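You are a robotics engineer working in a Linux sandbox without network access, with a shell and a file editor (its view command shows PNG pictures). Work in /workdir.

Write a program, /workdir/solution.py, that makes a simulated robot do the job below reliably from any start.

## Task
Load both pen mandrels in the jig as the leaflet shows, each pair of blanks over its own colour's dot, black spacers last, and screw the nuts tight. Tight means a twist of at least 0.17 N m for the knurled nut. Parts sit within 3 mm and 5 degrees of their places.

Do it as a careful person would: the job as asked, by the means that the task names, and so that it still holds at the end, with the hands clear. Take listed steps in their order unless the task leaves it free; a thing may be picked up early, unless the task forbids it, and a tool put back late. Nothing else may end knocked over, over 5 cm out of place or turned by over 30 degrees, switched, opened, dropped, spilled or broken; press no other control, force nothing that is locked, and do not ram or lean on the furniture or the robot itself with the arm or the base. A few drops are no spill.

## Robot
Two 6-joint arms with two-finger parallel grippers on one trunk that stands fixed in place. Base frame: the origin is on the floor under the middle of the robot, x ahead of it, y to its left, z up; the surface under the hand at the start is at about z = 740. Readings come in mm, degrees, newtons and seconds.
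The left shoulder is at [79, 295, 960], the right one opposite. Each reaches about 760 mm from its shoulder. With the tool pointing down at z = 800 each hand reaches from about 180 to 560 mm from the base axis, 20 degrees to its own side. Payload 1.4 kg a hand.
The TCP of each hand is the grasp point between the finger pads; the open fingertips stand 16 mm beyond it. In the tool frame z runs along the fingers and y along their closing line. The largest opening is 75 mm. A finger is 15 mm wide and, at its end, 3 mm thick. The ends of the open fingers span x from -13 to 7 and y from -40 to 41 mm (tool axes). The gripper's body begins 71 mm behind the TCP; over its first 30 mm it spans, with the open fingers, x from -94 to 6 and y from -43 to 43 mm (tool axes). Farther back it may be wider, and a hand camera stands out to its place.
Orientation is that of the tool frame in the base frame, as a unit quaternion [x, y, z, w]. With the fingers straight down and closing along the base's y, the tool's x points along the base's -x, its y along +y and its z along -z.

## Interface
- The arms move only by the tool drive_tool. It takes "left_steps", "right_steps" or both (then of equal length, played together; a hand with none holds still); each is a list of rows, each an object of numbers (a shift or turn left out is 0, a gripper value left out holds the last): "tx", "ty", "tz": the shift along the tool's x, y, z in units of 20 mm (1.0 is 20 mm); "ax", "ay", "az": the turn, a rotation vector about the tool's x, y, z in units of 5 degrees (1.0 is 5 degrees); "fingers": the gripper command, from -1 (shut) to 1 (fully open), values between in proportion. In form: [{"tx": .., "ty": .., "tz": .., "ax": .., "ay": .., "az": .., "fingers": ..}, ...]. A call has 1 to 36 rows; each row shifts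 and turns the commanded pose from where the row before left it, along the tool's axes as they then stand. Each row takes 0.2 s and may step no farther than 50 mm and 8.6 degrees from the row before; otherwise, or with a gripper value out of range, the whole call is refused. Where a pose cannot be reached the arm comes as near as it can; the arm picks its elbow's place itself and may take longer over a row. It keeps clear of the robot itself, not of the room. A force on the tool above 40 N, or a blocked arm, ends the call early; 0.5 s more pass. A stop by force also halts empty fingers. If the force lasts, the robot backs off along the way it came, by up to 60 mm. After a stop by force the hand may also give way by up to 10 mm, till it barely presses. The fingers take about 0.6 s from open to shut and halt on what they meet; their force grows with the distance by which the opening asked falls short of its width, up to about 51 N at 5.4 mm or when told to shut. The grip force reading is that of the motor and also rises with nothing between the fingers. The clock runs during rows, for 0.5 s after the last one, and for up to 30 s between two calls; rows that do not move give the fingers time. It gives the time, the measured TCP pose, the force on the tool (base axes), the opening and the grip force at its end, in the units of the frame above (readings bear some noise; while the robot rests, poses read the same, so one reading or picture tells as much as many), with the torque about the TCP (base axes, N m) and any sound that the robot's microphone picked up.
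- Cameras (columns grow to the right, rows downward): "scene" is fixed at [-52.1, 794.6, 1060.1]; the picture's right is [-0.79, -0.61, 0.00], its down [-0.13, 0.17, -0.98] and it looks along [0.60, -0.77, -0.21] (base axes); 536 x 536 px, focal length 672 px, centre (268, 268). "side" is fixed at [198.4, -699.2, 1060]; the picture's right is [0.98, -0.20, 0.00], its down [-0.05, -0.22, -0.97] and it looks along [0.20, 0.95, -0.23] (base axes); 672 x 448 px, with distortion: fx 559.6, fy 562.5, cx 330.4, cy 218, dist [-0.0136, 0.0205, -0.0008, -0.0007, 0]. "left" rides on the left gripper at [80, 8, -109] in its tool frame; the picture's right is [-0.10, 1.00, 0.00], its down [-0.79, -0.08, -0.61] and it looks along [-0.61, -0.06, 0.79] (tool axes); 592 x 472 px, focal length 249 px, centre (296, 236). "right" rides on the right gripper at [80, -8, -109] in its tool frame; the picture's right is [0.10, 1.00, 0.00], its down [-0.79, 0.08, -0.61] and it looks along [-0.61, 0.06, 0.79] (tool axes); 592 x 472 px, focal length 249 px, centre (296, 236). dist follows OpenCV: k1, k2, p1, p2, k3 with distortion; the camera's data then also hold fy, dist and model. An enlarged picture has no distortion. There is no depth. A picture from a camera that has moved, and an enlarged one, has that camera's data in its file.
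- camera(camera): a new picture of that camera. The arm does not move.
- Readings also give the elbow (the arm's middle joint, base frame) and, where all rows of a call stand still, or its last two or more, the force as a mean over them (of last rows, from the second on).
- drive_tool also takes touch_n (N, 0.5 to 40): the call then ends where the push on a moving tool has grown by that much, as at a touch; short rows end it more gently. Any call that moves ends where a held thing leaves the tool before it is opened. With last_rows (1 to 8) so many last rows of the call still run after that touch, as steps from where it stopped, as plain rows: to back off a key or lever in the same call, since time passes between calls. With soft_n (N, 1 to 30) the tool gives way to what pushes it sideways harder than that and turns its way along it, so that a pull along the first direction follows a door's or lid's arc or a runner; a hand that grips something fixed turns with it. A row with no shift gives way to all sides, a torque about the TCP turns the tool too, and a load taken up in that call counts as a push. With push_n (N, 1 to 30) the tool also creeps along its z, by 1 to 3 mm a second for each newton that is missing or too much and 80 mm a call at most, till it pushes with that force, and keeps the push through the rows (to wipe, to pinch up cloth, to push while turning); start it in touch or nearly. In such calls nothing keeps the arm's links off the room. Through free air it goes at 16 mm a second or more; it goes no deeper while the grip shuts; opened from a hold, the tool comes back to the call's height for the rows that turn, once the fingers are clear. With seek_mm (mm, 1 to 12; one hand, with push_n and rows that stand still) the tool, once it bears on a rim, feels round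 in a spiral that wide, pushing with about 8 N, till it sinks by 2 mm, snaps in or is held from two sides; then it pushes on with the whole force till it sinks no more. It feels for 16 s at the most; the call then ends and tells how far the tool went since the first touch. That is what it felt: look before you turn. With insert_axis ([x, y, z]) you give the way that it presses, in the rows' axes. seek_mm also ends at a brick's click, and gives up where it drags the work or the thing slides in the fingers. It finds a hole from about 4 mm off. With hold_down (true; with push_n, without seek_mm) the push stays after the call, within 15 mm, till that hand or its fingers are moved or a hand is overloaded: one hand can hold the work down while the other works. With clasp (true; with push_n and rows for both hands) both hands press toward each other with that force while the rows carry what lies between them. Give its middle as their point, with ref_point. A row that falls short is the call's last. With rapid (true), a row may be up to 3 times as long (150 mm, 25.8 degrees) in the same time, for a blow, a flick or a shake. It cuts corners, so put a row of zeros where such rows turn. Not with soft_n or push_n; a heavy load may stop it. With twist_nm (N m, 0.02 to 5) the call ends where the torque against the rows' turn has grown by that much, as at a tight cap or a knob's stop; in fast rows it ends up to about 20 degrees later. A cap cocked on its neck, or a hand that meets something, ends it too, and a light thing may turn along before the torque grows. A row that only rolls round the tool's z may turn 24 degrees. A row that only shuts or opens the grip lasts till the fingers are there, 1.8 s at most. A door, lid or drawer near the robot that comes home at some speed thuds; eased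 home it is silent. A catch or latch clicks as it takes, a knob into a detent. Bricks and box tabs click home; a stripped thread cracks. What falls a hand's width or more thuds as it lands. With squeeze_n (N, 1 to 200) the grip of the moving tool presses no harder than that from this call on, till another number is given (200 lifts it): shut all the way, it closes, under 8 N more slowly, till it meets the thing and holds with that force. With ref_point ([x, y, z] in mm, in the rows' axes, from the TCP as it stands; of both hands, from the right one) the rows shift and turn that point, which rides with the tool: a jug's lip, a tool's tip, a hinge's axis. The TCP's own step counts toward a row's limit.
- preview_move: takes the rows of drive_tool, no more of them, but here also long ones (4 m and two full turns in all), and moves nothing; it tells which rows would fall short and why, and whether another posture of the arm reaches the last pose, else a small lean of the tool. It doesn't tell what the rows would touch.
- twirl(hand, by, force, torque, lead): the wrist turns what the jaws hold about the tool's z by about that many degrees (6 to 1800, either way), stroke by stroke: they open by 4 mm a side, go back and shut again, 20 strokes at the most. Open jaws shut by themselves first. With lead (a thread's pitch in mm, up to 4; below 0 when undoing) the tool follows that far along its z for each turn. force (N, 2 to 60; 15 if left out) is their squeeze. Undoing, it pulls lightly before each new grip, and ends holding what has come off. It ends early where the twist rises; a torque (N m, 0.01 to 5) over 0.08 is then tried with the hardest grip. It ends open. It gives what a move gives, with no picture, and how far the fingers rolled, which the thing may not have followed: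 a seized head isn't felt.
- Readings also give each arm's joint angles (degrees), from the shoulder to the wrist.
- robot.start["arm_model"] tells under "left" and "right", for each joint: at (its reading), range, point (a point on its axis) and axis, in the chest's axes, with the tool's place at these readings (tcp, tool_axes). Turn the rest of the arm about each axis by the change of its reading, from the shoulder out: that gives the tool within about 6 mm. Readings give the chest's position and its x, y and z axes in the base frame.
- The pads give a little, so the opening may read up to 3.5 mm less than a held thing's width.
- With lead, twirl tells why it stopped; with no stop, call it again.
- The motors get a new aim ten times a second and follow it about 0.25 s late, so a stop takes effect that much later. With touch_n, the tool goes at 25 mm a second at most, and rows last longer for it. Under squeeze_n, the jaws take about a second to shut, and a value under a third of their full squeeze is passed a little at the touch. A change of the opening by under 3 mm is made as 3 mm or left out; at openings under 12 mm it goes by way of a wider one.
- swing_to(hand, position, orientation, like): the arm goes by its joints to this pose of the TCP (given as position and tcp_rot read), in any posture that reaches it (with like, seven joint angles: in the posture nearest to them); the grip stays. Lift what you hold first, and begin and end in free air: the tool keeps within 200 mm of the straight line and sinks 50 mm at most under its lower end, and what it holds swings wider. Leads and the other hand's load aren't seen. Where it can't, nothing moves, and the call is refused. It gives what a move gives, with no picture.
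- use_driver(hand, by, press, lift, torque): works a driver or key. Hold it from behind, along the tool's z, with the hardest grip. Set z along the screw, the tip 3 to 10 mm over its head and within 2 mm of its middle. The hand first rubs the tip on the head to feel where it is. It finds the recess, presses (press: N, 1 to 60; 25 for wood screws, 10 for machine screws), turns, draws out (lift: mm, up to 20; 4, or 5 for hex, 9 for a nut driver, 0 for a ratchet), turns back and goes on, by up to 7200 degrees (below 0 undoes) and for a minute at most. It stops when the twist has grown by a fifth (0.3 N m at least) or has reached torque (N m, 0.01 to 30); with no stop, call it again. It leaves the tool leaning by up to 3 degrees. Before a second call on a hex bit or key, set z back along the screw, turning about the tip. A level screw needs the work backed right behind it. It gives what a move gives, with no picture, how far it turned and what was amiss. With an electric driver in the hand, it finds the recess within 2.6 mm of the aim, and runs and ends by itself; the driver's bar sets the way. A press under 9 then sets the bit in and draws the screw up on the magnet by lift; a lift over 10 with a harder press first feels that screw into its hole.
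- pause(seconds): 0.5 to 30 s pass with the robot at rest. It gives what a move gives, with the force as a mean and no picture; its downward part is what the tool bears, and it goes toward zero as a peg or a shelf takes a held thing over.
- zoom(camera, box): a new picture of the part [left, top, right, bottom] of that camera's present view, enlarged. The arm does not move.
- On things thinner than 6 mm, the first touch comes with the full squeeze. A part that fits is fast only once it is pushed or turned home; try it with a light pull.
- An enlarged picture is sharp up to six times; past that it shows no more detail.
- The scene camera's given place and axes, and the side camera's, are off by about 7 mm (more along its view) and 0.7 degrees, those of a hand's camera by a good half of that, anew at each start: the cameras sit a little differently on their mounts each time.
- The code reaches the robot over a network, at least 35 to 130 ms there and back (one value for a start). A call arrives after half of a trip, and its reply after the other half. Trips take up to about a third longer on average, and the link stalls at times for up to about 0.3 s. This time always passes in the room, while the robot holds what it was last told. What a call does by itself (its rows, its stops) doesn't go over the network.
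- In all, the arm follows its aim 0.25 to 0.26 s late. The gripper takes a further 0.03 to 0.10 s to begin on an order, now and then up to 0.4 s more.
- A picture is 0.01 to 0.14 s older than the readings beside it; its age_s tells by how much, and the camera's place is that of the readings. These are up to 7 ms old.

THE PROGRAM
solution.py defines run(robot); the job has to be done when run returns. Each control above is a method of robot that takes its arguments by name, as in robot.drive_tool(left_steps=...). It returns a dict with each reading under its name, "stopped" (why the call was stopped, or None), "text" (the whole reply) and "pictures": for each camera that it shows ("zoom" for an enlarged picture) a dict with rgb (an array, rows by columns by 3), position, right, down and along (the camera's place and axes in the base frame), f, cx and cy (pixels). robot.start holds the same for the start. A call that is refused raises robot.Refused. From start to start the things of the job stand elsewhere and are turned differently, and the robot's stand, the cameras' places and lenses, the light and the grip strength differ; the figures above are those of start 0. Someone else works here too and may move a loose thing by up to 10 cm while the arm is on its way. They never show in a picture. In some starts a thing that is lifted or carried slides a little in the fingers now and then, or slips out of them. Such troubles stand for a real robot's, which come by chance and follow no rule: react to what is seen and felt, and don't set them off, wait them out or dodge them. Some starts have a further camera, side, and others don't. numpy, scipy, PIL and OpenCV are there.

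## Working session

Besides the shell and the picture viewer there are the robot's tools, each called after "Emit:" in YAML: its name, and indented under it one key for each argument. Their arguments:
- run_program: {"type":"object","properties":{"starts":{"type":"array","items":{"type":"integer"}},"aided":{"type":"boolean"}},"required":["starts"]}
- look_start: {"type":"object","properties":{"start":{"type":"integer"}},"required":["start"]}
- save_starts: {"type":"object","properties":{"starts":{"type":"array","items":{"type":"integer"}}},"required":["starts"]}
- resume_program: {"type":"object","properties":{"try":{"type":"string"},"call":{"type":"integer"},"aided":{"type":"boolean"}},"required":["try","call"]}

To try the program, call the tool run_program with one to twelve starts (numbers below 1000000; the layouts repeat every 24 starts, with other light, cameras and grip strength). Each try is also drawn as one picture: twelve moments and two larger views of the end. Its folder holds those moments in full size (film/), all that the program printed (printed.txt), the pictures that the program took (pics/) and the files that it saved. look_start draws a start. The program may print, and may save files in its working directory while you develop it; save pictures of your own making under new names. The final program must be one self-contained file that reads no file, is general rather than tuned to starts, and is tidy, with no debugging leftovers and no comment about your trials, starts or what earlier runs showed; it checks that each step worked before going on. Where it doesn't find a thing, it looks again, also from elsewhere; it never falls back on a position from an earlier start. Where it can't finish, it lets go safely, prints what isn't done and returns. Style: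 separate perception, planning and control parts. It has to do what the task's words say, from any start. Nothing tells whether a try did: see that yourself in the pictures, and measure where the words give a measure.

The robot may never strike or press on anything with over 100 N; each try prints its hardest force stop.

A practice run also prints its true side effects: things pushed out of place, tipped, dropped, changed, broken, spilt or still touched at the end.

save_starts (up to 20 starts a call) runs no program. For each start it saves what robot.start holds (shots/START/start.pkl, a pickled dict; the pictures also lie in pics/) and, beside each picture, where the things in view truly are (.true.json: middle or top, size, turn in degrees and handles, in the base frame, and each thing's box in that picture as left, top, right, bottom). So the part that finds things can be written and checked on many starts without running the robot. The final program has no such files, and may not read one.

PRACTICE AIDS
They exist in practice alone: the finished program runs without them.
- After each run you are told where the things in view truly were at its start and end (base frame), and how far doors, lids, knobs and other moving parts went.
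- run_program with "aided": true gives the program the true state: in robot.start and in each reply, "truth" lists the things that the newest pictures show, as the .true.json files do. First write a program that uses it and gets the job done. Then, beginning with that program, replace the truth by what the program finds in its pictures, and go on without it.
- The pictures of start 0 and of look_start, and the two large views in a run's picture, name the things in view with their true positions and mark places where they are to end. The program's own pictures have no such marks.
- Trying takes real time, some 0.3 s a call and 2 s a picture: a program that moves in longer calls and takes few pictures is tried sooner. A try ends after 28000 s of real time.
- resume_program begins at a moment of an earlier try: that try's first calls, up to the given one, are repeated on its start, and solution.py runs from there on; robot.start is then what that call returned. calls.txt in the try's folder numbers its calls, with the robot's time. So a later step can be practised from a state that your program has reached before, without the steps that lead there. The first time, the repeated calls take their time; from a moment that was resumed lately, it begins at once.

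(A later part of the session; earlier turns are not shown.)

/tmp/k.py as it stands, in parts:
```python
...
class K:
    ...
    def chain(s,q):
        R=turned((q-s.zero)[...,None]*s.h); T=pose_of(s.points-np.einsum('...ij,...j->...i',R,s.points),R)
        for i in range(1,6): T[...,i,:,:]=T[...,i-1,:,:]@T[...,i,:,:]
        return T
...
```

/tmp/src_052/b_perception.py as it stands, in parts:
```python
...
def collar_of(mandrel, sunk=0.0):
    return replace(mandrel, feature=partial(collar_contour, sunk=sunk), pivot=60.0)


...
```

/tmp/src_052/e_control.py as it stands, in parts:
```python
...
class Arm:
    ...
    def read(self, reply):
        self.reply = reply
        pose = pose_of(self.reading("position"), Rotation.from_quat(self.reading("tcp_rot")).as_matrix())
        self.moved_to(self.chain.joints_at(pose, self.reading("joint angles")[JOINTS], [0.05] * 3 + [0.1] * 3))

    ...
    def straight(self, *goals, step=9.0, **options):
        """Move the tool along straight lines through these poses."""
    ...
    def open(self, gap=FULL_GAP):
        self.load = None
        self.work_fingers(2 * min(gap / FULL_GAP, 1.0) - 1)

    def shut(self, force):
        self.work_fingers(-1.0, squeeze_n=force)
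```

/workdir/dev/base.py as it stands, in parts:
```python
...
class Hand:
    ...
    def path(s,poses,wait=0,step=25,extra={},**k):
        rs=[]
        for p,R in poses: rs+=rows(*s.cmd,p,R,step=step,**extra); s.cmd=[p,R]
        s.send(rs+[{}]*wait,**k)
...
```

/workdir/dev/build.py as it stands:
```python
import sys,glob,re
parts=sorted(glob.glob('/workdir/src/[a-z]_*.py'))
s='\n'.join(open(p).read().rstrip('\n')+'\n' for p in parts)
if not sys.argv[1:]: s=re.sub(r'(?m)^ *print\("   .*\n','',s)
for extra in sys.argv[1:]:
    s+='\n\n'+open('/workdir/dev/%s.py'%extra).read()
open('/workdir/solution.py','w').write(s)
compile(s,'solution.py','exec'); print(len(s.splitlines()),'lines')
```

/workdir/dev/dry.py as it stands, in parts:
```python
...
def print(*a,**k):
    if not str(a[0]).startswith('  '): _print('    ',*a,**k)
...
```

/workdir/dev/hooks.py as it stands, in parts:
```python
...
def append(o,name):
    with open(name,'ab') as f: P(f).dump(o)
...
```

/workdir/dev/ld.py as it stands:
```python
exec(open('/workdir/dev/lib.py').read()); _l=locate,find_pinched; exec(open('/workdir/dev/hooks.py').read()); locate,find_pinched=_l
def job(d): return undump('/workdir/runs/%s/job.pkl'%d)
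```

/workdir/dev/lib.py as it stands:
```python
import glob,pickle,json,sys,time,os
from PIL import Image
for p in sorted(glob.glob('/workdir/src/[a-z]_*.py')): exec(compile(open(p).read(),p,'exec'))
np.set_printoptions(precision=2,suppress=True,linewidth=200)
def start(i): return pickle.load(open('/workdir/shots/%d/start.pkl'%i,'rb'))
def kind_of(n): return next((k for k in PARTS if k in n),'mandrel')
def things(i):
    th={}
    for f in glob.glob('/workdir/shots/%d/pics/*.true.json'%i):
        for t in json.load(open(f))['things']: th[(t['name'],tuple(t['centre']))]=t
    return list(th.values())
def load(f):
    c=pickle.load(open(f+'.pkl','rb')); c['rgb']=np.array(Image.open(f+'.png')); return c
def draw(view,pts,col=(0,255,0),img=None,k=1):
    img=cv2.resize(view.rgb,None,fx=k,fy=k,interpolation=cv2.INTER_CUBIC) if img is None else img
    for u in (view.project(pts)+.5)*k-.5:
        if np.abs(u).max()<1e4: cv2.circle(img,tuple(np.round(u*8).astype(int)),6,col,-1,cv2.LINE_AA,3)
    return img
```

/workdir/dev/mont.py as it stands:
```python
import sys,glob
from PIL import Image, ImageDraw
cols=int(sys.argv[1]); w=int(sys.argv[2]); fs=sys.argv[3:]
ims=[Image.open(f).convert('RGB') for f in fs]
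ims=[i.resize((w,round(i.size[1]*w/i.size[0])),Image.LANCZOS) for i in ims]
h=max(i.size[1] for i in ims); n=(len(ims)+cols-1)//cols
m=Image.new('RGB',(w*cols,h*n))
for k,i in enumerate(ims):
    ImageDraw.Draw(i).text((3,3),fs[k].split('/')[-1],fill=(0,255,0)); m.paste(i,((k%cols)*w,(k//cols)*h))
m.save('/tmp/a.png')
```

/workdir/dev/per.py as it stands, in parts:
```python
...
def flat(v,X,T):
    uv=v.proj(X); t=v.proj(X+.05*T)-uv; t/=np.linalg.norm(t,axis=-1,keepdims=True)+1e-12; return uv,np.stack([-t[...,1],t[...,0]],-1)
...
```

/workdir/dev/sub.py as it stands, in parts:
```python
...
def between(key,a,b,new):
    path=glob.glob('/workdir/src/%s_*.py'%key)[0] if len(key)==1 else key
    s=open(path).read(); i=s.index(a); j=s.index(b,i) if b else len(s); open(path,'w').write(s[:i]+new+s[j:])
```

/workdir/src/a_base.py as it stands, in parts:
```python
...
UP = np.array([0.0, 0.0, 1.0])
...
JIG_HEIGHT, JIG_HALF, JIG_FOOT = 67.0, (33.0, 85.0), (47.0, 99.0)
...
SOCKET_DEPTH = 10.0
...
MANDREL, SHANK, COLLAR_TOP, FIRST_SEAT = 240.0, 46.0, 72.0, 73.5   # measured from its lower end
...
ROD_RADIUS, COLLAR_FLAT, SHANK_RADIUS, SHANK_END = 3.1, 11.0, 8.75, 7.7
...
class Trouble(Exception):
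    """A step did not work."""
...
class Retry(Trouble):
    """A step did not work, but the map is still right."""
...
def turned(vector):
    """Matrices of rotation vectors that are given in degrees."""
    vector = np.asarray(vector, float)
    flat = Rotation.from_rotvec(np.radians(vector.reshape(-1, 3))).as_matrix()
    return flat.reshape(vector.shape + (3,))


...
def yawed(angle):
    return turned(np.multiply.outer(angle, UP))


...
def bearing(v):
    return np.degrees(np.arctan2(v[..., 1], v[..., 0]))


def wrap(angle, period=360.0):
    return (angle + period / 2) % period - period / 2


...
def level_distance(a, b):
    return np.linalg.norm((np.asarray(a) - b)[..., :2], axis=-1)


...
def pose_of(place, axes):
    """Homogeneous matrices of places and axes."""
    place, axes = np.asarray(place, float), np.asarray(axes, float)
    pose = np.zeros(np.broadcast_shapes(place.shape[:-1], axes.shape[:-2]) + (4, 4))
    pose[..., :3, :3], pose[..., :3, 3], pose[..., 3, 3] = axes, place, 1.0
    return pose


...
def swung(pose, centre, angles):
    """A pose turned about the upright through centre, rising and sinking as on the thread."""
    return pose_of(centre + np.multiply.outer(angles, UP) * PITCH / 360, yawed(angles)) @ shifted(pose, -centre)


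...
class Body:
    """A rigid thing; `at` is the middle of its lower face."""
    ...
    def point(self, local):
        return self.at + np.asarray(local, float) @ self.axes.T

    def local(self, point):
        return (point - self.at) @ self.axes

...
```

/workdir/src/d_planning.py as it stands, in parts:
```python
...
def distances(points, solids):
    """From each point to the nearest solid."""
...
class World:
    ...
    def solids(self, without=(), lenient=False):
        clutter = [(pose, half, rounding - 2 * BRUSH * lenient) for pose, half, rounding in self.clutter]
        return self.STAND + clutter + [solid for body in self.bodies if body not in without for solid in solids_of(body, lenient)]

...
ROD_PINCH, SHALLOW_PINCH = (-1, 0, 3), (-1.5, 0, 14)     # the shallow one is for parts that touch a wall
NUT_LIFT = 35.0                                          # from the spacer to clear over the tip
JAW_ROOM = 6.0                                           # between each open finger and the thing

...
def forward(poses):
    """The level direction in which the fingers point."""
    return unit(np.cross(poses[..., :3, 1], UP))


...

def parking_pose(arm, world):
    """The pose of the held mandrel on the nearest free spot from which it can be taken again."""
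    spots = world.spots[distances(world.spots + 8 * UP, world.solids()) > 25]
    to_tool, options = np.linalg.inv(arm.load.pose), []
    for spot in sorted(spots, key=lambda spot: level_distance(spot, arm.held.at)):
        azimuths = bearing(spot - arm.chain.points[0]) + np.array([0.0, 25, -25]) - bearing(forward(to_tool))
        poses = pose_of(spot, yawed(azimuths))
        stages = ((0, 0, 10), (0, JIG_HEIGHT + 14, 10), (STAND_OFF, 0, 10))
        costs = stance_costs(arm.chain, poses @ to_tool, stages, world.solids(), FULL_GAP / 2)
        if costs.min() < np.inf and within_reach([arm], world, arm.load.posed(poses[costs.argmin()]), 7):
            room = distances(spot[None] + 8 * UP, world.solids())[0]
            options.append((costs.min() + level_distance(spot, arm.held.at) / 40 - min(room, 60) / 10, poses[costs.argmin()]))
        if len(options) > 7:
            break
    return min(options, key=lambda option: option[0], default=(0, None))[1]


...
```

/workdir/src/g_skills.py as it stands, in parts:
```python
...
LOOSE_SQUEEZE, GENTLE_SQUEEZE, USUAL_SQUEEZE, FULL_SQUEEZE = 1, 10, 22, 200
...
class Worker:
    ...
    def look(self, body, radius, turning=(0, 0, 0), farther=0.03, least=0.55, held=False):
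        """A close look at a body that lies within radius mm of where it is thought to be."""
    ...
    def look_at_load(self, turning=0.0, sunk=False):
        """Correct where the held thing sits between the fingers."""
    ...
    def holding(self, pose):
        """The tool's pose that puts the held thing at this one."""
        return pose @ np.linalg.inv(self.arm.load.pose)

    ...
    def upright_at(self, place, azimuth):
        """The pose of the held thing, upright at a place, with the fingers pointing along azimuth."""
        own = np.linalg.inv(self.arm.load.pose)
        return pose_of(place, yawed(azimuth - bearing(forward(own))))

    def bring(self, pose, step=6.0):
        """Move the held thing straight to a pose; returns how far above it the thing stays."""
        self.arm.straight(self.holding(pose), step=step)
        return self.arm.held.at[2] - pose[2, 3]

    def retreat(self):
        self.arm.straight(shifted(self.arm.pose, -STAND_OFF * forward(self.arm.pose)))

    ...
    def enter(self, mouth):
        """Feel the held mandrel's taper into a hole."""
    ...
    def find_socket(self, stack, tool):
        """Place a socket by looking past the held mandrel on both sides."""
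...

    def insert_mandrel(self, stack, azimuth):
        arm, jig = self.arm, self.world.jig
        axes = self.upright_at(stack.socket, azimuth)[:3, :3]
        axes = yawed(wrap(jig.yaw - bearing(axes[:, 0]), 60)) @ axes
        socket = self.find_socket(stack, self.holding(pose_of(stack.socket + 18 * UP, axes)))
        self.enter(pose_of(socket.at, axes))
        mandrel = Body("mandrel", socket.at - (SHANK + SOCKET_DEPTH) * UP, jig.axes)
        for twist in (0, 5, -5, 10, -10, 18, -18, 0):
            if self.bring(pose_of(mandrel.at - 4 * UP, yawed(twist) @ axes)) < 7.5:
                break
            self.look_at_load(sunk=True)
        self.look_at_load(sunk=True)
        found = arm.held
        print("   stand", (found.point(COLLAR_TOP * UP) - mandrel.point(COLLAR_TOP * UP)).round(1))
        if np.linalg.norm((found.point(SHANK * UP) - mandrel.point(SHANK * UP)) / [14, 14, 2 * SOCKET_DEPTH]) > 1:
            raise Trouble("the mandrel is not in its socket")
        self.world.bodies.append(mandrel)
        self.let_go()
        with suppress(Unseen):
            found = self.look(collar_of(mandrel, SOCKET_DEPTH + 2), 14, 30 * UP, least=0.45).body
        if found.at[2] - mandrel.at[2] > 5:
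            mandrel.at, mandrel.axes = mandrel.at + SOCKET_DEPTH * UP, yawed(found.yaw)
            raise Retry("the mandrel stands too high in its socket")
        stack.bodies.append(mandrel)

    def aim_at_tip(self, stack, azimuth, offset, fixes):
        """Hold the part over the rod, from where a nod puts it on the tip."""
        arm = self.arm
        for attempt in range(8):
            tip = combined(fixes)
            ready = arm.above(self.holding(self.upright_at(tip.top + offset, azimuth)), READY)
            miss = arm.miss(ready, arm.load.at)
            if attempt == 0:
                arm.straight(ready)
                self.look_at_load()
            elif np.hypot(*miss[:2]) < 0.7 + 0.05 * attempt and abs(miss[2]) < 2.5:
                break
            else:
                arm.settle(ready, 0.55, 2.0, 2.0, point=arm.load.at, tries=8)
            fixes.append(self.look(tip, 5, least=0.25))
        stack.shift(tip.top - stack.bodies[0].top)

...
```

View /workdir/runs/056_start100/film.png

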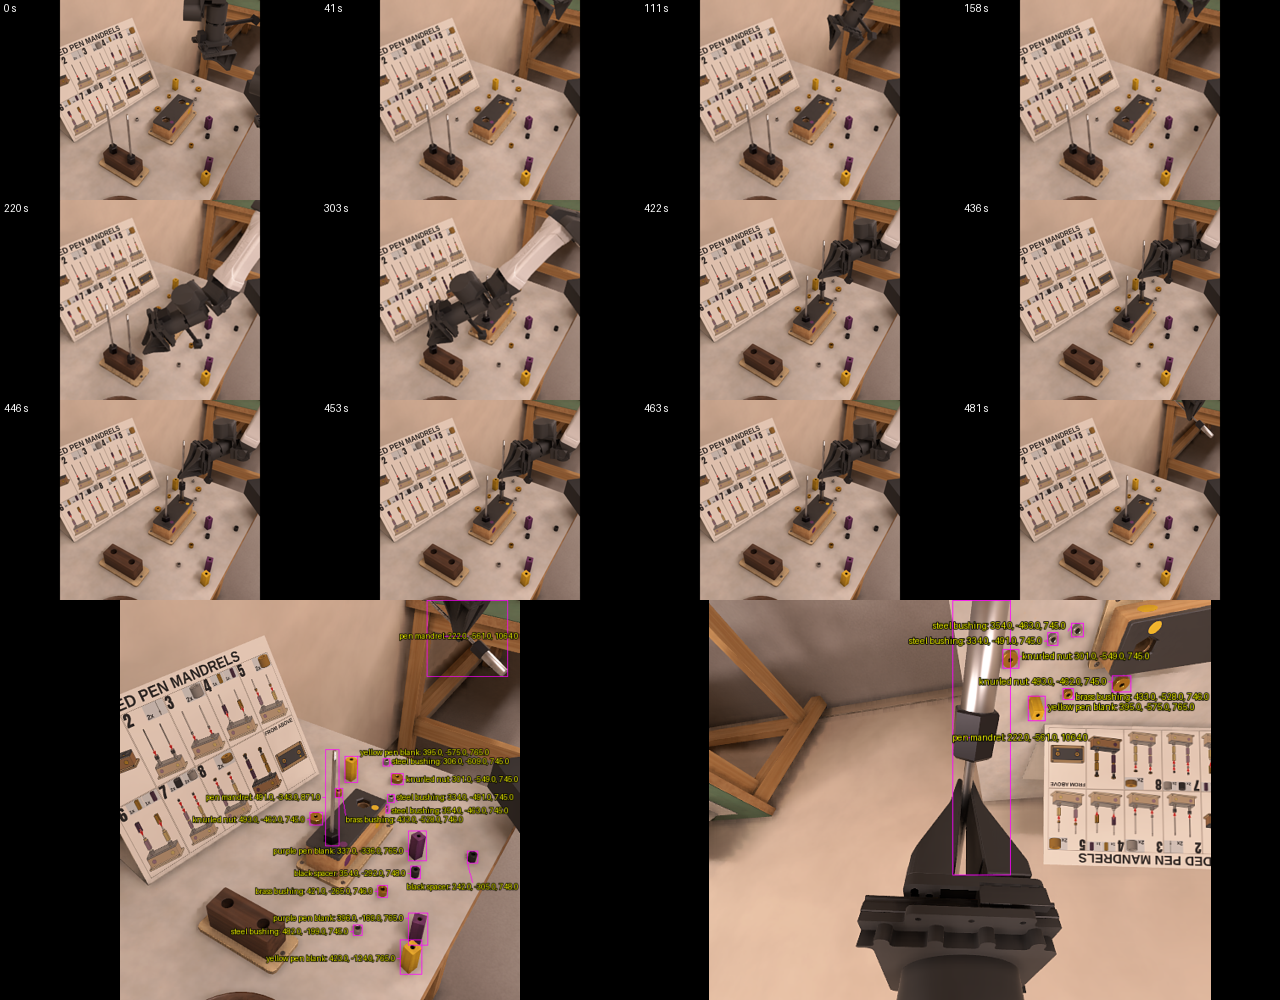

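```bash
cd /workdir; python3 - <<'E'
import glob,re
for f in sorted(glob.glob('runs/05[26]_start*/detail.txt')):
    L=open(f).read().split('\n'); out=[]
    for i,l in enumerate(L):
        if l.startswith('   stand'):
            k=i-1; t=[]
            while L[k].startswith('   load') and len(t)<8:
                v=[float(x) for x in re.findall(r'-?\d+\.\d*',L[k])]
                if (v[0]**2+v[1]**2)**.5<1.5 and k<i-1: break
                t.append('%.0f/%.0f'%((v[3]**2+v[4]**2)**.5,v[5])); k-=1
            out.append(' '.join(t[::-1])+' '+l.split('stand')[1].strip())
    print(f[5:17],' | '.join(out))
E
python3 dev/mont.py 4 400 runs/056_start100/see_0{49,50,52,53,54,55,57,58}.jpg
```

```text
052_start81/ 1/2 [ 1.4 -1.2  1.2] | 0/-1 [1.5 0.  0. ]
052_start82/ 1/2 [ 3.3 -0.4  1.8] | 1/-4 [ 3.1 -2.5 -0.3]
052_start83/ 1/-2 [ 0.6 -0.3  0.3] | 0/-4 [ 1.9 -1.2 -0.2]
052_start84/ 0/-1 [ 2.6 -1.3  0.6] | 1/-3 [-0.7 -0.   1. ]
052_start85/ 0/1 [ 0.4  0.7 -0.5] | 0/1 [ 1.6  0.1 -1.3]
052_start86/ 0/-0 [ 3.7 -1.1  0.2] | 2/13 [ 4.8 -3.9  1.2]
052_start87/ 0/-0 [ 2.  -0.8 -0.7] | 0/1 [ 2.3 -0.5  0.2]
052_start88/ 0/-2 [ 1.7  0.8 -0.6] | 1/-2 [ 0.6 -0.4 -0.4]
052_start89/ 0/-1 [ 2.1 -0.6 -0.2] | 0/-3 [0.2 1.4 1.8]
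052_start90/ 1/-0 [ 1.5 -1.4 -0.4] | 6/-2 0/0 [ 1.5 -0.7 -0.9]
052_start91/ 0/-1 [ 1.3 -0.1 -0.3] | 0/-0 [ 0.1 -0.4 -0.5]
052_start92/ 0/6 [ 4.7 -0.3 -0.1] | 0/-1 [ 1.4 -2.  -0.9]
056_start100 5/-1 3/-4 3/3 0/-6 [1.6 0.7 2. ]
056_start101 0/2 [2.9 0.2 0.4] | 0/1 [ 1.1 -2.  -0.4]
056_start102 0/-4 [ 2.4 -0.3  0.5] | 4/1 3/-3 3/-1 0/6 [ 0.3 -1.2  2.2]
056_start103 0/-3 2/-1 2/-8 2/3 2/-18 1/19 0/-1 0/-1 [-0.3 -0.9  5.2] | 2/-1 [ 0.6 -1.1 -0.3]
056_start104 0/2 [ 1.4  0.3 -0.9] | 7/2 0/-0 [-2.8  2.9 -1.3]
056_start93/ 5/1 [ 2.2  0.3 -1. ] | 7/-0 3/-6 2/2 2/-6 [2.  0.6 1.3]
056_start94/ 3/-2 1/7 [ 1.9 -0.5 -0.8] | 3/4 [ 0.6  1.4 -1. ]
056_start95/ 0/-0 [ 1.7  0.3 -0.4] | 5/4 1/-2 [ 0.4  0.7 -0.5]
056_start96/ 1/-0 [ 1.1 -0.2 -0.8] | 1/2 [ 2.5  0.4 -0.4]
056_start97/ 6/-4 [-0.3  0.9  0.5] | 5/3 [ 2.6 -0.6 -1.5]
056_start98/ 4/-2 [ 3.7 -0.9 -0.7] | 4/1 [ 1.5  0.  -0.9]
056_start99/ 0/-1 [ 1.7 -1.1  0.7] | 6/-3 [ 0.  -0.4 -0.4]
```

View /tmp/a.png

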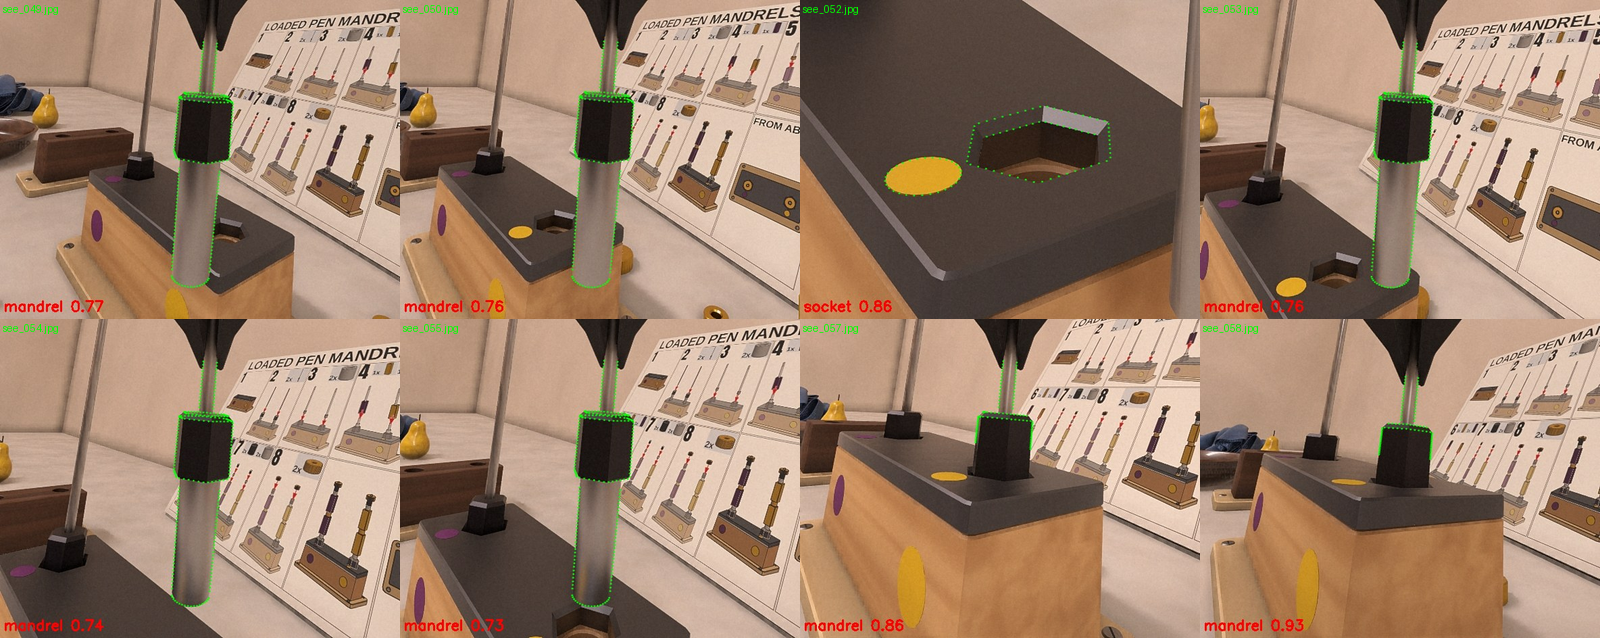

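```bash
cd /workdir; cat > dev/ev_push.py <<'E'
import glob,re,sys
for f in sorted(g for p in sys.argv[1:] for g in glob.glob('/workdir/runs/%s_start*/detail.txt'%p)):
    L=open(f).read().split('\n'); out=[]
    for i,l in enumerate(L):
        if l.startswith('  > mandrel'): head=l
        if l.startswith('   stand'):
            k=i-1; t=[]
            while L[k].startswith('   load') and len(t)<8:
                v=[float(x) for x in re.findall(r'-?\d+\.\d*',L[k])]
                if (v[0]**2+v[1]**2)**.5<1.5 and k<i-1: break
                t.append('%.0f/%.0f'%((v[3]**2+v[4]**2)**.5,v[5])); k-=1
            m=re.search(r'\] (\w) tilt (\d+).*az (\S+) (\S+)',head)
            out.append('%s%s az%d: '%(m[1],m[2],float(m[4]))+' '.join(t[::-1])+' '+l.split('stand')[1].strip())
    n=int(f.split('start')[1].split('/')[0]); print(f[14:17],n,'L%d'%(n%24),' | '.join(out))
E
python3 dev/ev_push.py 045 046 056; diff <(sed -n '/^class Worker/,/def aim_at_tip/p' runs/052_start81/solution.py) <(sed -n '/^class Worker/,/def aim_at_tip/p' runs/056_start93/solution.py)
```

```text
045 57 L9 l62 az330: 1/-0 [ 1.7 -1.4 -0.5] | l62 az310: 0/3 [ 0.3 -1.3 -0.7]
045 58 L10 l62 az350: 0/-2 [ 1.3 -0.1  0.2] | l62 az320: 1/-2 [ 2.  -1.9  0.2]
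045 59 L11 l62 az310: 9/-0 1/-4 3/-6 0/6 [ 4.7 -3.   0.8] | l62 az310: 1/3 [-0.4  0.9 -0.3]
045 60 L12 l62 az320: 3/0 [ 2.  -0.6  2.9] | l62 az350: 1/7 [ 5.6 -2.3  2.9]
045 61 L13 l62 az310: 5/-2 1/2 [0.3 0.2 0.7] | l62 az350: 0/1 [ 3.6 -0.1 -0.2]
045 62 L14 l62 az350: 1/-1 [ 0.4 -0.2  0.1] | l62 az310: 0/-1 [ 1.9 -0.1 -0.2]
045 63 L15 l62 az310: 6/5 1/-0 [ 1.3 -0.6 -0. ] | l62 az350: 0/0 [ 0.9 -0.5  0.4]
045 64 L16 l62 az350: 0/10 [ 4.6 -2.5  2.1] | l62 az320: 1/-4 [ 1.4 -1.6  0.6]
045 65 L17 l62 az310: 6/6 [-2.4  0.9  2. ] | l62 az350: 1/-8 [-4.2  1.7  1.6]
045 66 L18 l62 az310: 0/7 [ 2.7 -3.5 -1. ] | l62 az310: 1/0 5/0 [ 0.8  0.2 -2. ]
045 67 L19 l62 az330: 1/-1 2/1 0/-0 [ 1.3 -1.5  2.5] | l62 az310: 1/-0 [-2.1  1.2  1. ]
045 68 L20 l62 az340: 1/1 [ 1.2 -1.5  0.5] | l62 az310: 0/0 [ 1.2 -0.3  0.1]
046 69 L21 l62 az320: 6/-8 1/-2 0/1 [ 1.9 -1.4  1.1] | l62 az350: 1/0 [0.6 0.5 1.2]
046 70 L22 l62 az310: 0/-1 [ 1.  -0.   0.3] | l62 az350: 5/-1 [ 1.6 -0.1  0.3]
046 71 L23 l62 az340: 0/-0 [ 2.5 -1.6  1.9] | l62 az310: 1/-4 0/-5 [ 3.5 -2.2  2.1]
046 72 L0 l62 az320: 2/4 [ 2.7 -0.3  1. ] | l62 az350: 1/1 [2.3 0.2 2.3]
046 73 L1 l62 az340: 1/0 [ 1.4 -0.3  0.4] | l62 az310: 5/-15 3/9 2/-2 0/1 [ 1.1 -1.7  7.7]
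046 74 L2 l62 az310: 0/3 [ 0.8 -1.   0.5] | l62 az310: 0/-4 [ 0.4 -1.8 -0.4]
046 75 L3 l62 az340: 0/2 [ 3.1 -0.9  0.4] | l62 az310: 2/-6 1/6 0/-12 [ 1.2 -1.3  0.6]
046 76 L4 r62 az50: 2/5 [ 0.2  0.2 -1.1] | r62 az40: 0/0 [ 0.3  0.4 -2.4]
046 77 L5 l62 az340: 6/-3 [1.5 0.9 0.3] | l62 az310: 1/4 1/-4 [-1.3 -0.9  1.6]
046 78 L6 l62 az340: 0/-0 [ 2.  -0.1  1.1] | l62 az310: 3/-3 1/-0 1/-1 1/1 [ 1.7 -1.5  6.4]
046 79 L7 l62 az300: 2/-2 5/2 1/-7 [ 0.1 -1.2  0.8] | l62 az300: 0/0 [ 0.8 -1.3 -2. ]
046 80 L8 l62 az350: 2/4 [ 4.4 -1.4  1.1] | l62 az310: 8/-0 1/-4 [ 1.  -0.8  0.8]
056 100 L4 r62 az40: 5/-1 3/-4 3/3 0/-6 [1.6 0.7 2. ]
056 101 L5 l62 az340: 0/2 [2.9 0.2 0.4] | l62 az310: 0/1 [ 1.1 -2.  -0.4]
056 102 L6 l62 az340: 0/-4 [ 2.4 -0.3  0.5] | l62 az310: 4/1 3/-3 3/-1 0/6 [ 0.3 -1.2  2.2]
056 103 L7 l62 az300: 0/-3 2/-1 2/-8 2/3 2/-18 1/19 0/-1 0/-1 [-0.3 -0.9  5.2] | l62 az300: 2/-1 [ 0.6 -1.1 -0.3]
056 104 L8 l62 az350: 0/2 [ 1.4  0.3 -0.9] | l62 az310: 7/2 0/-0 [-2.8  2.9 -1.3]
056 93 L21 l62 az340: 5/1 [ 2.2  0.3 -1. ] | l62 az310: 7/-0 3/-6 2/2 2/-6 [2.  0.6 1.3]
056 94 L22 l62 az340: 3/-2 1/7 [ 1.9 -0.5 -0.8] | l62 az310: 3/4 [ 0.6  1.4 -1. ]
056 95 L23 l62 az350: 0/-0 [ 1.7  0.3 -0.4] | l62 az310: 5/4 1/-2 [ 0.4  0.7 -0.5]
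056 96 L0 l62 az320: 1/-0 [ 1.1 -0.2 -0.8] | l62 az350: 1/2 [ 2.5  0.4 -0.4]
056 97 L1 l62 az350: 6/-4 [-0.3  0.9  0.5] | l62 az310: 5/3 [ 2.6 -0.6 -1.5]
056 98 L2 l62 az310: 4/-2 [ 3.7 -0.9 -0.7] | l62 az310: 4/1 [ 1.5  0.  -0.9]
056 99 L3 l62 az340: 0/-1 [ 1.7 -1.1  0.7] | l62 az310: 6/-3 [ 0.  -0.4 -0.4]
180c180,181
<         arm.straight(arm.above(found.pose @ tool, 5), step=7)
---
>         low = 8 if self.world.by_a_foot(found) else 5
>         arm.straight(arm.above(found.pose @ tool, low), step=7)
185c186
<             ready = arm.above(found.pose @ tool, 5)
---
>             ready = arm.above(found.pose @ tool, low)
195a197,203
>     def draw_out(self, part, goal):
>         """Where the foot of the jig or the rack is in the fingers' way, slide off it and drag the part along."""
>         arm, way = self.arm, way_out(self.arm, self.world, part)
>         arm.straight(shifted(goal, 7 * way), step=2.5)
>         arm.shut(GENTLE_SQUEEZE)
>         arm.straight(shifted(goal, 32 * way + UP), step=4)
> 
200c208,212
<         if np.linalg.norm(arm.miss(found.pose @ grip.tool(azimuth))[:3]) > 6:
---
>         goal = found.pose @ grip.tool(azimuth)
>         if self.world.by_a_foot(body) and np.linalg.norm(arm.miss(goal)[:3] / [5, 5, 3.5]) > 1:
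>             self.draw_out(body, goal)
>             raise Trouble(f"the {body.kind} had to be drawn into the open")
>         if np.linalg.norm(arm.miss(goal)[:3]) > 6:
```

```bash
cd /workdir; cat > dev/x_b2.py <<'E'
def run(robot):
    side='left' if robot.start['left_finger_gap']<9 else 'right'
    def tell(tag):
        r=robot.camera(camera=side); q=robot.pause(seconds=0.5)
        P=np.array(q[side+'_position'])
        t=min((t for t in r['truth'] if 'mandrel' in t['name']),key=lambda t:np.linalg.norm(np.array(t['centre'])[:2]-P[:2]))
        print(tag,{k:v for k,v in t.items() if k not in('box','size','name','handles')},P,q[side+'_wrist_force'],q[side+'_finger_gap'])
    tell('stuck')
    robot.drive_tool(**{side+'_steps':[{'fingers':2*16/75-1},{},{},{}]})
    tell('open')
E
python3 dev/build.py x_b2; for s in 102 103 93 104; do echo $s; awk '$3=="drive" && /gap [456]\./ && $0!~/ R /' runs/056_start$s/readings.txt | grep -E " 8[5-8][0-9]\.[0-9]?\] F| 8[5-8][0-9]\. \] F" | cut -c1-110; done
```

```text
3229 lines
102
117 268.7 drive l n2 {'squeeze_n': 200} p[484.5 200.9 855.9] F[-0.  0. -0.] T[0.01 0.01 0.02] gap 5.5 g 53  
149 301.8 drive l n10  p[487.3   6.9 863.9] F[-4.  2.  5.] T[ 0.11  0.26 -0.1 ] gap 5.5 g 52  
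151 303.8 drive l n6  p[485.9   4.5 858.9] F[-2.  4. -1.] T[ 0.04  0.06 -0.15] gap 5.5 g 53  
164 320.8 drive l n2 {'squeeze_n': 200} p[550.8 199.7 859. ] F[ 0.  1. -0.] T[0.01 0.   0.03] gap 5.5 g 53  
203 359.9 drive l n10  p[ 495.5 -109.4  866.2] F[-4.  2.  4.] T[0.16 0.23 0.03] gap 5.5 g 54  
205 361.9 drive l n6  p[ 495.7 -110.3  866.1] F[-2.  3.  3.] T[ 0.18  0.19 -0.06] gap 5.5 g 52  
207 364.7 drive l n10  p[ 496.9 -108.5  865.3] F[-2.  3.  3.] T[0.19 0.17 0.07] gap 5.5 g 53  
209 368.3 drive l n14  p[ 493.9 -108.8  866. ] F[0. 1. 1.] T[ 0.09  0.16 -0.06] gap 5.5 g 53  
211 372.1 drive l n15  p[ 497.5 -109.2  861. ] F[-4.  5.  3.] T[0.09 0.05 0.09] gap 5.5 g 52  
103
106 260.2 drive l n2 {'squeeze_n': 200} p[424.2 191.5 879.8] F[-1. -1.  0.] T[-0.01 -0.04  0.01] gap 5.3 g 59 
144 301.3 drive l n10  p[ 423.7 -112.   889.2] F[-1.  1.  3.] T[0.38 0.18 0.07] gap 5.3 g 59  
148 306.4 drive l n8  p[ 424.  -112.7  889.8] F[-3.  4.  1.] T[0.07 0.15 0.02] gap 5.3 g 59  
150 309.9 drive l n13  p[ 419.8 -115.8  889.7] F[ 2. -1.  0.] T[ 0.19  0.21 -0.08] gap 5.6 g 59  
152 312.8 drive l n10  p[ 422.2 -112.5  889.7] F[ 2. -2.  1.] T[0.13 0.18 0.13] gap 5.3 g 59  
154 317.3 drive l n18  p[ 418.6 -117.2  888.2] F[ 3. -1. -3.] T[ 0.06 -0.1  -0.13] gap 5.3 g 59  
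156 321.0 drive l n14  p[ 421.6 -112.5  889.3] F[ 3. -5. -2.] T[0.09 0.12 0.19] gap 5.6 g 59  
173 344.4 drive l n2 {'squeeze_n': 200} p[494.6 192.1 879.1] F[ 0.  1. -0.] T[-0.05 -0.03  0.  ] gap 5.3 g 59 
204 379.5 drive l n10  p[428.8  -2.  880.7] F[-1. -0.  1.] T[0.27 0.09 0.05] gap 5.3 g 60  
93
113 232.9 drive l n8  p[441.8 105.9 879.3] F[-0.  0.  0.] T[ 0.01  0.06 -0.03] gap 5.5 g 50  
171 298.1 drive l n8  p[442.2  -1.7 879.2] F[ 0. -0. -1.] T[0.01 0.04 0.03] gap 5.6 g 50  
172 300.7 drive l n10  p[444.5  -4.5 853.8] F[-2.  3.  5.] T[0.22 0.14 0.02] gap 5.6 g 51  
174 303.0 drive l n8  p[445.3  -4.7 851.6] F[-4.  4.  4.] T[ 0.17  0.18 -0.02] gap 5.6 g 50  
176 305.0 drive l n6  p[446.9  -3.4 851. ] F[-3.  2.  3.] T[0.19 0.2  0.07] gap 5.6 g 49  
104
127 299.7 drive l n2 {'squeeze_n': 200} p[479.2 300.6 862. ] F[-0. -0. -0.] T[-0.05  0.01  0.  ] gap 5.4 g 58 
161 335.2 drive l n10  p[482.6 104.9 862.6] F[-0.  0.  2.] T[0.08 0.11 0.  ] gap 5.4 g 57  
176 354.9 drive l n2 {'squeeze_n': 200} p[546.6 298.5 862.6] F[0. 0. 0.] T[-0.02  0.    0.01] gap 5.4 g 57  
217 397.6 drive l n10  p[483.7  -3.7 870.2] F[-4.  3.  5.] T[0.21 0.21 0.07] gap 5.4 g 56  
219 400.6 drive l n8  p[481.9  -1.6 865.2] F[ 1. -0.  1.] T[ 0.28  0.28 -0.03] gap 5.6 g 57  
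```

Emit:
resume_program:
  try: "056_start100"
  call: 215
  aided: true

```text
start 100: the program ran to its end; ended at 366 s after 5 calls; force stops 0; side effects: none; picture: runs/057_start100/film.png
truly, at the start (base frame, mm): pen mandrel middle [626.0, -202.0, 871.0], turned -135.0 degrees; steel bushing middle [580.0, -424.0, 745.0], turned -26.0 degrees; purple pen blank middle [337.0, -336.0, 765.0], turned -70.0 degrees; brass bushing middle [433.0, -528.0, 746.0], turned 165.0 degrees; purple pen blank middle [396.0, -169.0, 765.0], turned -123.0 degrees; steel bushing middle [306.0, -609.0, 745.0], turned -179.0 degrees; black spacer middle [242.0, -305.0, 748.0], turned -176.0 degrees; pen mandrel middle [675.0, -250.0, 871.0], turned -135.0 degrees; steel bushing middle [354.0, -463.0, 745.0], turned -74.0 degrees; yellow pen blank middle [395.0, -575.0, 765.0], turned 126.0 degrees; brass bushing middle [421.0, -265.0, 746.0], turned -164.0 degrees; yellow pen blank middle [423.0, -124.0, 765.0], turned 116.0 degrees; steel bushing middle [334.0, -491.0, 745.0], turned -65.0 degrees; black spacer middle [354.0, -292.0, 748.0], turned -80.0 degrees; knurled nut middle [301.0, -549.0, 745.0], turned -99.0 degrees; knurled nut middle [493.0, -462.0, 745.0], turned 28.0 degrees
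truly, at the end (base frame, mm): pen mandrel middle [491.0, -343.0, 871.0], turned -133.0 degrees; steel bushing middle [482.0, -199.0, 745.0], turned -31.0 degrees; purple pen blank middle [337.0, -336.0, 765.0], turned -70.0 degrees; brass bushing middle [433.0, -528.0, 746.0], turned 165.0 degrees; purple pen blank middle [396.0, -169.0, 765.0], turned -123.0 degrees; steel bushing middle [306.0, -609.0, 745.0], turned -179.0 degrees; black spacer middle [242.0, -305.0, 748.0], turned -176.0 degrees; pen mandrel middle [414.0, -421.0, 871.0], turned -135.0 degrees; steel bushing middle [354.0, -463.0, 745.0], turned -74.0 degrees; yellow pen blank middle [395.0, -575.0, 765.0], turned 126.0 degrees; brass bushing middle [421.0, -265.0, 746.0], turned -164.0 degrees; yellow pen blank middle [423.0, -124.0, 765.0], turned 116.0 degrees; steel bushing middle [334.0, -491.0, 745.0], turned -65.0 degrees; black spacer middle [354.0, -292.0, 748.0], turned -80.0 degrees; knurled nut middle [301.0, -549.0, 745.0], turned -99.0 degrees; knurled nut middle [493.0, -462.0, 745.0], turned 28.0 degrees
stuck {'centre': [418.0, -421.0, 877.0], 'yaw': -133.0, 'tilt': 3, 'foot_top_z': [757.0, 997.0]} [ 411.6 -426.8  873.2] [-7.3, 2.2, 7.0] 5.4
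open {'centre': [414.0, -421.0, 871.0], 'yaw': -135.0, 'tilt': 0, 'foot_top_z': [751.0, 990.0]} [ 412.1 -427.2  870.3] [-1.1, 0.5, 1.0] 16.4
```

Emit:
resume_program:
  try: "056_start103"
  call: 144
  aided: true

```text
start 103: the program ran to its end; ended at 306 s after 5 calls; force stops 0; side effects: none; picture: runs/058_start103/film.png
truly, at the start (base frame, mm): pen mandrel middle [436.0, 200.0, 871.0], turned -90.0 degrees; steel bushing middle [564.0, -232.0, 745.0], turned 40.0 degrees; purple pen blank middle [298.0, 67.0, 765.0], turned 80.0 degrees; brass bushing middle [528.0, 49.0, 746.0], turned 37.0 degrees; purple pen blank middle [341.0, -163.0, 765.0], turned -99.0 degrees; steel bushing middle [248.0, 154.0, 745.0], turned 144.0 degrees; black spacer middle [351.0, -307.0, 748.0], turned 100.0 degrees; pen mandrel middle [504.0, 200.0, 871.0], turned -90.0 degrees; steel bushing middle [299.0, -27.0, 745.0], turned -40.0 degrees; yellow pen blank middle [293.0, 115.0, 765.0], turned 123.0 degrees; brass bushing middle [304.0, -302.0, 746.0], turned -123.0 degrees; yellow pen blank middle [544.0, -20.0, 765.0], turned 178.0 degrees; steel bushing middle [286.0, -78.0, 745.0], turned -7.0 degrees; black spacer middle [352.0, -118.0, 748.0], turned 58.0 degrees; knurled nut middle [258.0, -118.0, 745.0], turned 78.0 degrees; knurled nut middle [523.0, -178.0, 745.0], turned 153.0 degrees
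truly, at the end (base frame, mm): pen mandrel middle [440.0, -105.0, 871.0], turned -151.0 degrees; steel bushing middle [564.0, -232.0, 745.0], turned 40.0 degrees; purple pen blank middle [298.0, 67.0, 765.0], turned 80.0 degrees; brass bushing middle [528.0, 49.0, 746.0], turned 37.0 degrees; purple pen blank middle [341.0, -163.0, 765.0], turned -99.0 degrees; steel bushing middle [248.0, 154.0, 745.0], turned 144.0 degrees; black spacer middle [351.0, -307.0, 748.0], turned 100.0 degrees; pen mandrel middle [504.0, 200.0, 871.0], turned -90.0 degrees; steel bushing middle [299.0, -27.0, 745.0], turned -40.0 degrees; yellow pen blank middle [293.0, 115.0, 765.0], turned 123.0 degrees; brass bushing middle [304.0, -302.0, 746.0], turned -123.0 degrees; yellow pen blank middle [544.0, -20.0, 765.0], turned 178.0 degrees; steel bushing middle [286.0, -78.0, 745.0], turned -7.0 degrees; black spacer middle [352.0, -118.0, 748.0], turned 58.0 degrees; knurled nut middle [258.0, -118.0, 745.0], turned 78.0 degrees; knurled nut middle [523.0, -178.0, 745.0], turned 153.0 degrees
stuck {'centre': [437.0, -100.0, 878.0], 'yaw': -151.0, 'tilt': 4, 'foot_top_z': [757.0, 998.0]} [ 423.6 -112.   888.9] [-2.3, 1.0, 3.1] 5.3
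open {'centre': [440.0, -105.0, 871.0], 'yaw': -151.0, 'tilt': 0, 'foot_top_z': [751.0, 990.0]} [ 426.7 -115.6  896.5] [0.4, -0.4, 1.2] 16.2
```

Emit:
resume_program:
  try: "056_start102"
  call: 203
  aided: true

```text
start 102: the program ran to its end; ended at 364 s after 5 calls; force stops 0; side effects: none; picture: runs/059_start102/film.png
truly, at the start (base frame, mm): pen mandrel middle [486.0, 200.0, 871.0], turned -90.0 degrees; steel bushing middle [524.0, 82.0, 745.0], turned 88.0 degrees; purple pen blank middle [477.0, 96.0, 765.0], turned 114.0 degrees; brass bushing middle [502.0, -295.0, 746.0], turned -108.0 degrees; purple pen blank middle [567.0, 129.0, 765.0], turned 46.0 degrees; steel bushing middle [618.0, -116.0, 745.0], turned 176.0 degrees; black spacer middle [363.0, -209.0, 748.0], turned 107.0 degrees; pen mandrel middle [554.0, 200.0, 871.0], turned -90.0 degrees; steel bushing middle [648.0, -231.0, 745.0], turned 158.0 degrees; yellow pen blank middle [297.0, -7.0, 765.0], turned -131.0 degrees; brass bushing middle [576.0, -170.0, 746.0], turned -72.0 degrees; yellow pen blank middle [423.0, 245.0, 765.0], turned -94.0 degrees; steel bushing middle [417.0, -174.0, 745.0], turned -51.0 degrees; black spacer middle [584.0, -41.0, 748.0], turned 139.0 degrees; knurled nut middle [362.0, -141.0, 745.0], turned 120.0 degrees; knurled nut middle [394.0, -55.0, 745.0], turned 96.0 degrees
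truly, at the end (base frame, mm): pen mandrel middle [490.0, 5.0, 871.0], turned -87.0 degrees; steel bushing middle [524.0, 82.0, 745.0], turned 88.0 degrees; purple pen blank middle [477.0, 96.0, 765.0], turned 114.0 degrees; brass bushing middle [502.0, -295.0, 746.0], turned -108.0 degrees; purple pen blank middle [567.0, 129.0, 765.0], turned 46.0 degrees; steel bushing middle [618.0, -116.0, 745.0], turned 176.0 degrees; black spacer middle [363.0, -209.0, 748.0], turned 107.0 degrees; pen mandrel middle [490.0, -105.0, 871.0], turned -150.0 degrees; steel bushing middle [648.0, -231.0, 745.0], turned 158.0 degrees; yellow pen blank middle [297.0, -7.0, 765.0], turned -131.0 degrees; brass bushing middle [576.0, -170.0, 746.0], turned -72.0 degrees; yellow pen blank middle [423.0, 245.0, 765.0], turned -94.0 degrees; steel bushing middle [417.0, -174.0, 745.0], turned -51.0 degrees; knurled nut middle [362.0, -141.0, 745.0], turned 120.0 degrees; knurled nut middle [394.0, -55.0, 745.0], turned 96.0 degrees; pen mandrel leaflet middle [778.0, 18.0, 873.0], turned -90.0 degrees
stuck {'centre': [491.0, -107.0, 877.0], 'yaw': -153.0, 'tilt': 1, 'foot_top_z': [757.0, 997.0]} [ 495.9 -109.6  865.9] [-3.3, 3.3, 3.8] 5.5
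open {'centre': [490.0, -105.0, 871.0], 'yaw': -150.0, 'tilt': 0, 'foot_top_z': [751.0, 990.0]} [ 501.1 -114.8  872.5] [0.6, -0.3, 1.3] 16.6
```

```bash
cd /workdir; grep -l "too high" runs/*/detail.txt; grep -h "Setback\|Trying" runs/04[0-9]_*/detail.txt runs/05[26]_*/detail.txt | sed 's/(.*//; s/left\|right/X/g; s/row [0-9]*/row/; s/steel\|brass\|spacer\|yellow\|purple/P/' | sort | uniq -c | sort -rn
```

```text
     83 Setback: the held thing X 
     31 Setback: the X arm was stopped: stopped in row 
     24 Setback: the P is not seen where it should be.
     20 Setback: there is no place to stand the mandrel on.
     16 Setback: the fingers do not get round the P.
      9 Trying again: the P does not go onto the rod.
      8 Trying again: the socket is not seen where it should be.
      6 Trying again: the mandrel is not in its socket.
      5 Setback: the mandrel is turned.
      4 Setback: the fingers did not close on the P as they should.
      3 Trying again: the mandrel has slid through the fingers.
      3 Trying again: the X arm can't go straight to its goal.
      3 Setback: the nut is not seen on the rod.
      3 Setback: the mandrel is not seen where it should be.
      3 Setback: the mandrel has slid through the fingers.
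      3 Setback: the X arm was stopped: out of reach.
      2 Setback: the socket is not seen where it should be.
      2 Setback: the fingers do not get round the nut.
      2 Setback: the X arm can't reach its goal.
      2 Setback: the P slid in the fingers.
      2 Setback: the P is not seen on the rod.
      2 Setback: the P does not go onto the rod.
      1 Trying again: there is no place from which to see the socket.
      1 Setback: there is no place from which to see the socket.
      1 Setback: the nut is not seen where it should be.
      1 Setback: the mandrel is not in its socket.
      1 Setback: the fingers do not get round the mandrel.
      1 Setback: the X arm can't swing round the nut.
      1 Setback: the P is not seen in the hand.
```

```bash
cd /workdir; cat > /tmp/e1.py <<'E'
import sys; sys.path.insert(0,'/workdir/dev'); from sub import *
between('g','    def insert_mandrel(self, stack, azimuth):','    def aim_at_tip(','''    def drops_home(self, mandrel):
        """Loosen the grip, in which a mandrel jams easily, and turn it till its hexagon falls into the socket."""
        arm, found = self.arm, self.arm.held
        for twist in (0, 7, -14, 21, -28):
            if twist:
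                arm.shut(USUAL_SQUEEZE)
                arm.straight(swung(arm.pose, mandrel.at, twist), step=4)
            arm.open(2 * ROD_RADIUS + 2 * JAW_ROOM + 2)
            with suppress(Unseen):
                found = self.look(collar_of(mandrel, SOCKET_DEPTH + 2), 14, 30 * UP, least=0.45).body
            print("   stand", twist, (found.point(COLLAR_TOP * UP) - mandrel.point(COLLAR_TOP * UP)).round(1), "%.2f" % found.score)
            if found.at[2] - mandrel.at[2] < SOCKET_DEPTH / 2:
                return True
        mandrel.at, mandrel.axes = mandrel.at + SOCKET_DEPTH * UP, yawed(found.yaw)
        return False

    def insert_mandrel(self, stack, azimuth):
        arm, jig = self.arm, self.world.jig
        axes = self.upright_at(stack.socket, azimuth)[:3, :3]
        axes = yawed(wrap(jig.yaw - bearing(axes[:, 0]), 60)) @ axes
        socket = self.find_socket(stack, self.holding(pose_of(stack.socket + 18 * UP, axes)))
        self.enter(pose_of(socket.at, axes))
        mandrel = Body("mandrel", socket.at - (SHANK + SOCKET_DEPTH) * UP, jig.axes)
        self.bring(pose_of(mandrel.at, axes))
        self.look_at_load(sunk=True)
        if np.linalg.norm((arm.held.point(SHANK * UP) - mandrel.point(SHANK * UP)) / [14, 14, 2 * SOCKET_DEPTH]) > 1:
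            raise Trouble("the mandrel is not in its socket")
        self.world.bodies.append(mandrel)
        if not self.drops_home(mandrel):
            raise Retry("the mandrel stands too high in its socket")
        stack.bodies.append(mandrel)
        self.retreat()

''')
between('d','def parking_pose(arm, world):','        stages = ((0, 0, 10), (0, JIG_HEIGHT','''def parking_pose(arm, world):
    """The pose of the held mandrel on the nearest free spot; it leans if the hand can't get so flat."""
    spots = world.spots[distances(world.spots + 8 * UP, world.solids()) > 25]
    to_tool, options = np.linalg.inv(arm.load.pose), []
    lean = max(np.degrees(np.arccos(-to_tool[2, 2])) - FLATTEST, 0) * np.cross(UP, forward(to_tool))
    for spot in sorted(spots, key=lambda spot: level_distance(spot, arm.held.at)):
        azimuths = bearing(spot - arm.chain.points[0]) + np.array([0.0, 25, -25]) - bearing(forward(to_tool))
        poses = pose_of(spot, yawed(azimuths) @ turned(lean))
''')
sub('d','''JAW_ROOM = 6.0 ''','''FLATTEST = 66.0                                          # the tool's lean while it stands a mandrel on the table
JAW_ROOM = 6.0 ''')
E
python3 /tmp/e1.py; cat > /tmp/n9.py <<'E'
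exec(open('/workdir/dev/ld.py').read())
J=job('056_start100'); W=J.world; a=J.arms[1]
tt=np.linalg.inv(a.load.pose); print('tilt',np.degrees(np.arccos(-tt[2,2])), a.load.local(ROD_PINCH))
for F in (90,76,74,72,70,68,66,62):
    FLATTEST=F; p=parking_pose(a,W); print(F,None if p is None else (p[:3,3],p[:3,2].round(2),np.degrees(np.arccos(-(p@tt)[2,2])).round(1)))
E
python3 /tmp/n9.py
```

```text
tilt 87.21146589080497 [ -1.65  -3.59 104.45]
90 None
76 (array([ 370., -520.,  740.]), array([ 0.19, -0.03,  0.98]), np.float64(76.0))
74 (array([ 370., -520.,  740.]), array([ 0.22, -0.04,  0.97]), np.float64(74.0))
72 (array([ 370., -520.,  740.]), array([ 0.21, -0.15,  0.96]), np.float64(72.0))
70 (array([ 370., -520.,  740.]), array([ 0.24, -0.17,  0.96]), np.float64(70.0))
68 (array([ 370., -520.,  740.]), array([ 0.27, -0.19,  0.94]), np.float64(68.0))
66 (array([ 370., -520.,  740.]), array([ 0.3 , -0.21,  0.93]), np.float64(66.0))
62 (array([ 350., -540.,  740.]), array([ 0.33, -0.27,  0.9 ]), np.float64(62.0))
```

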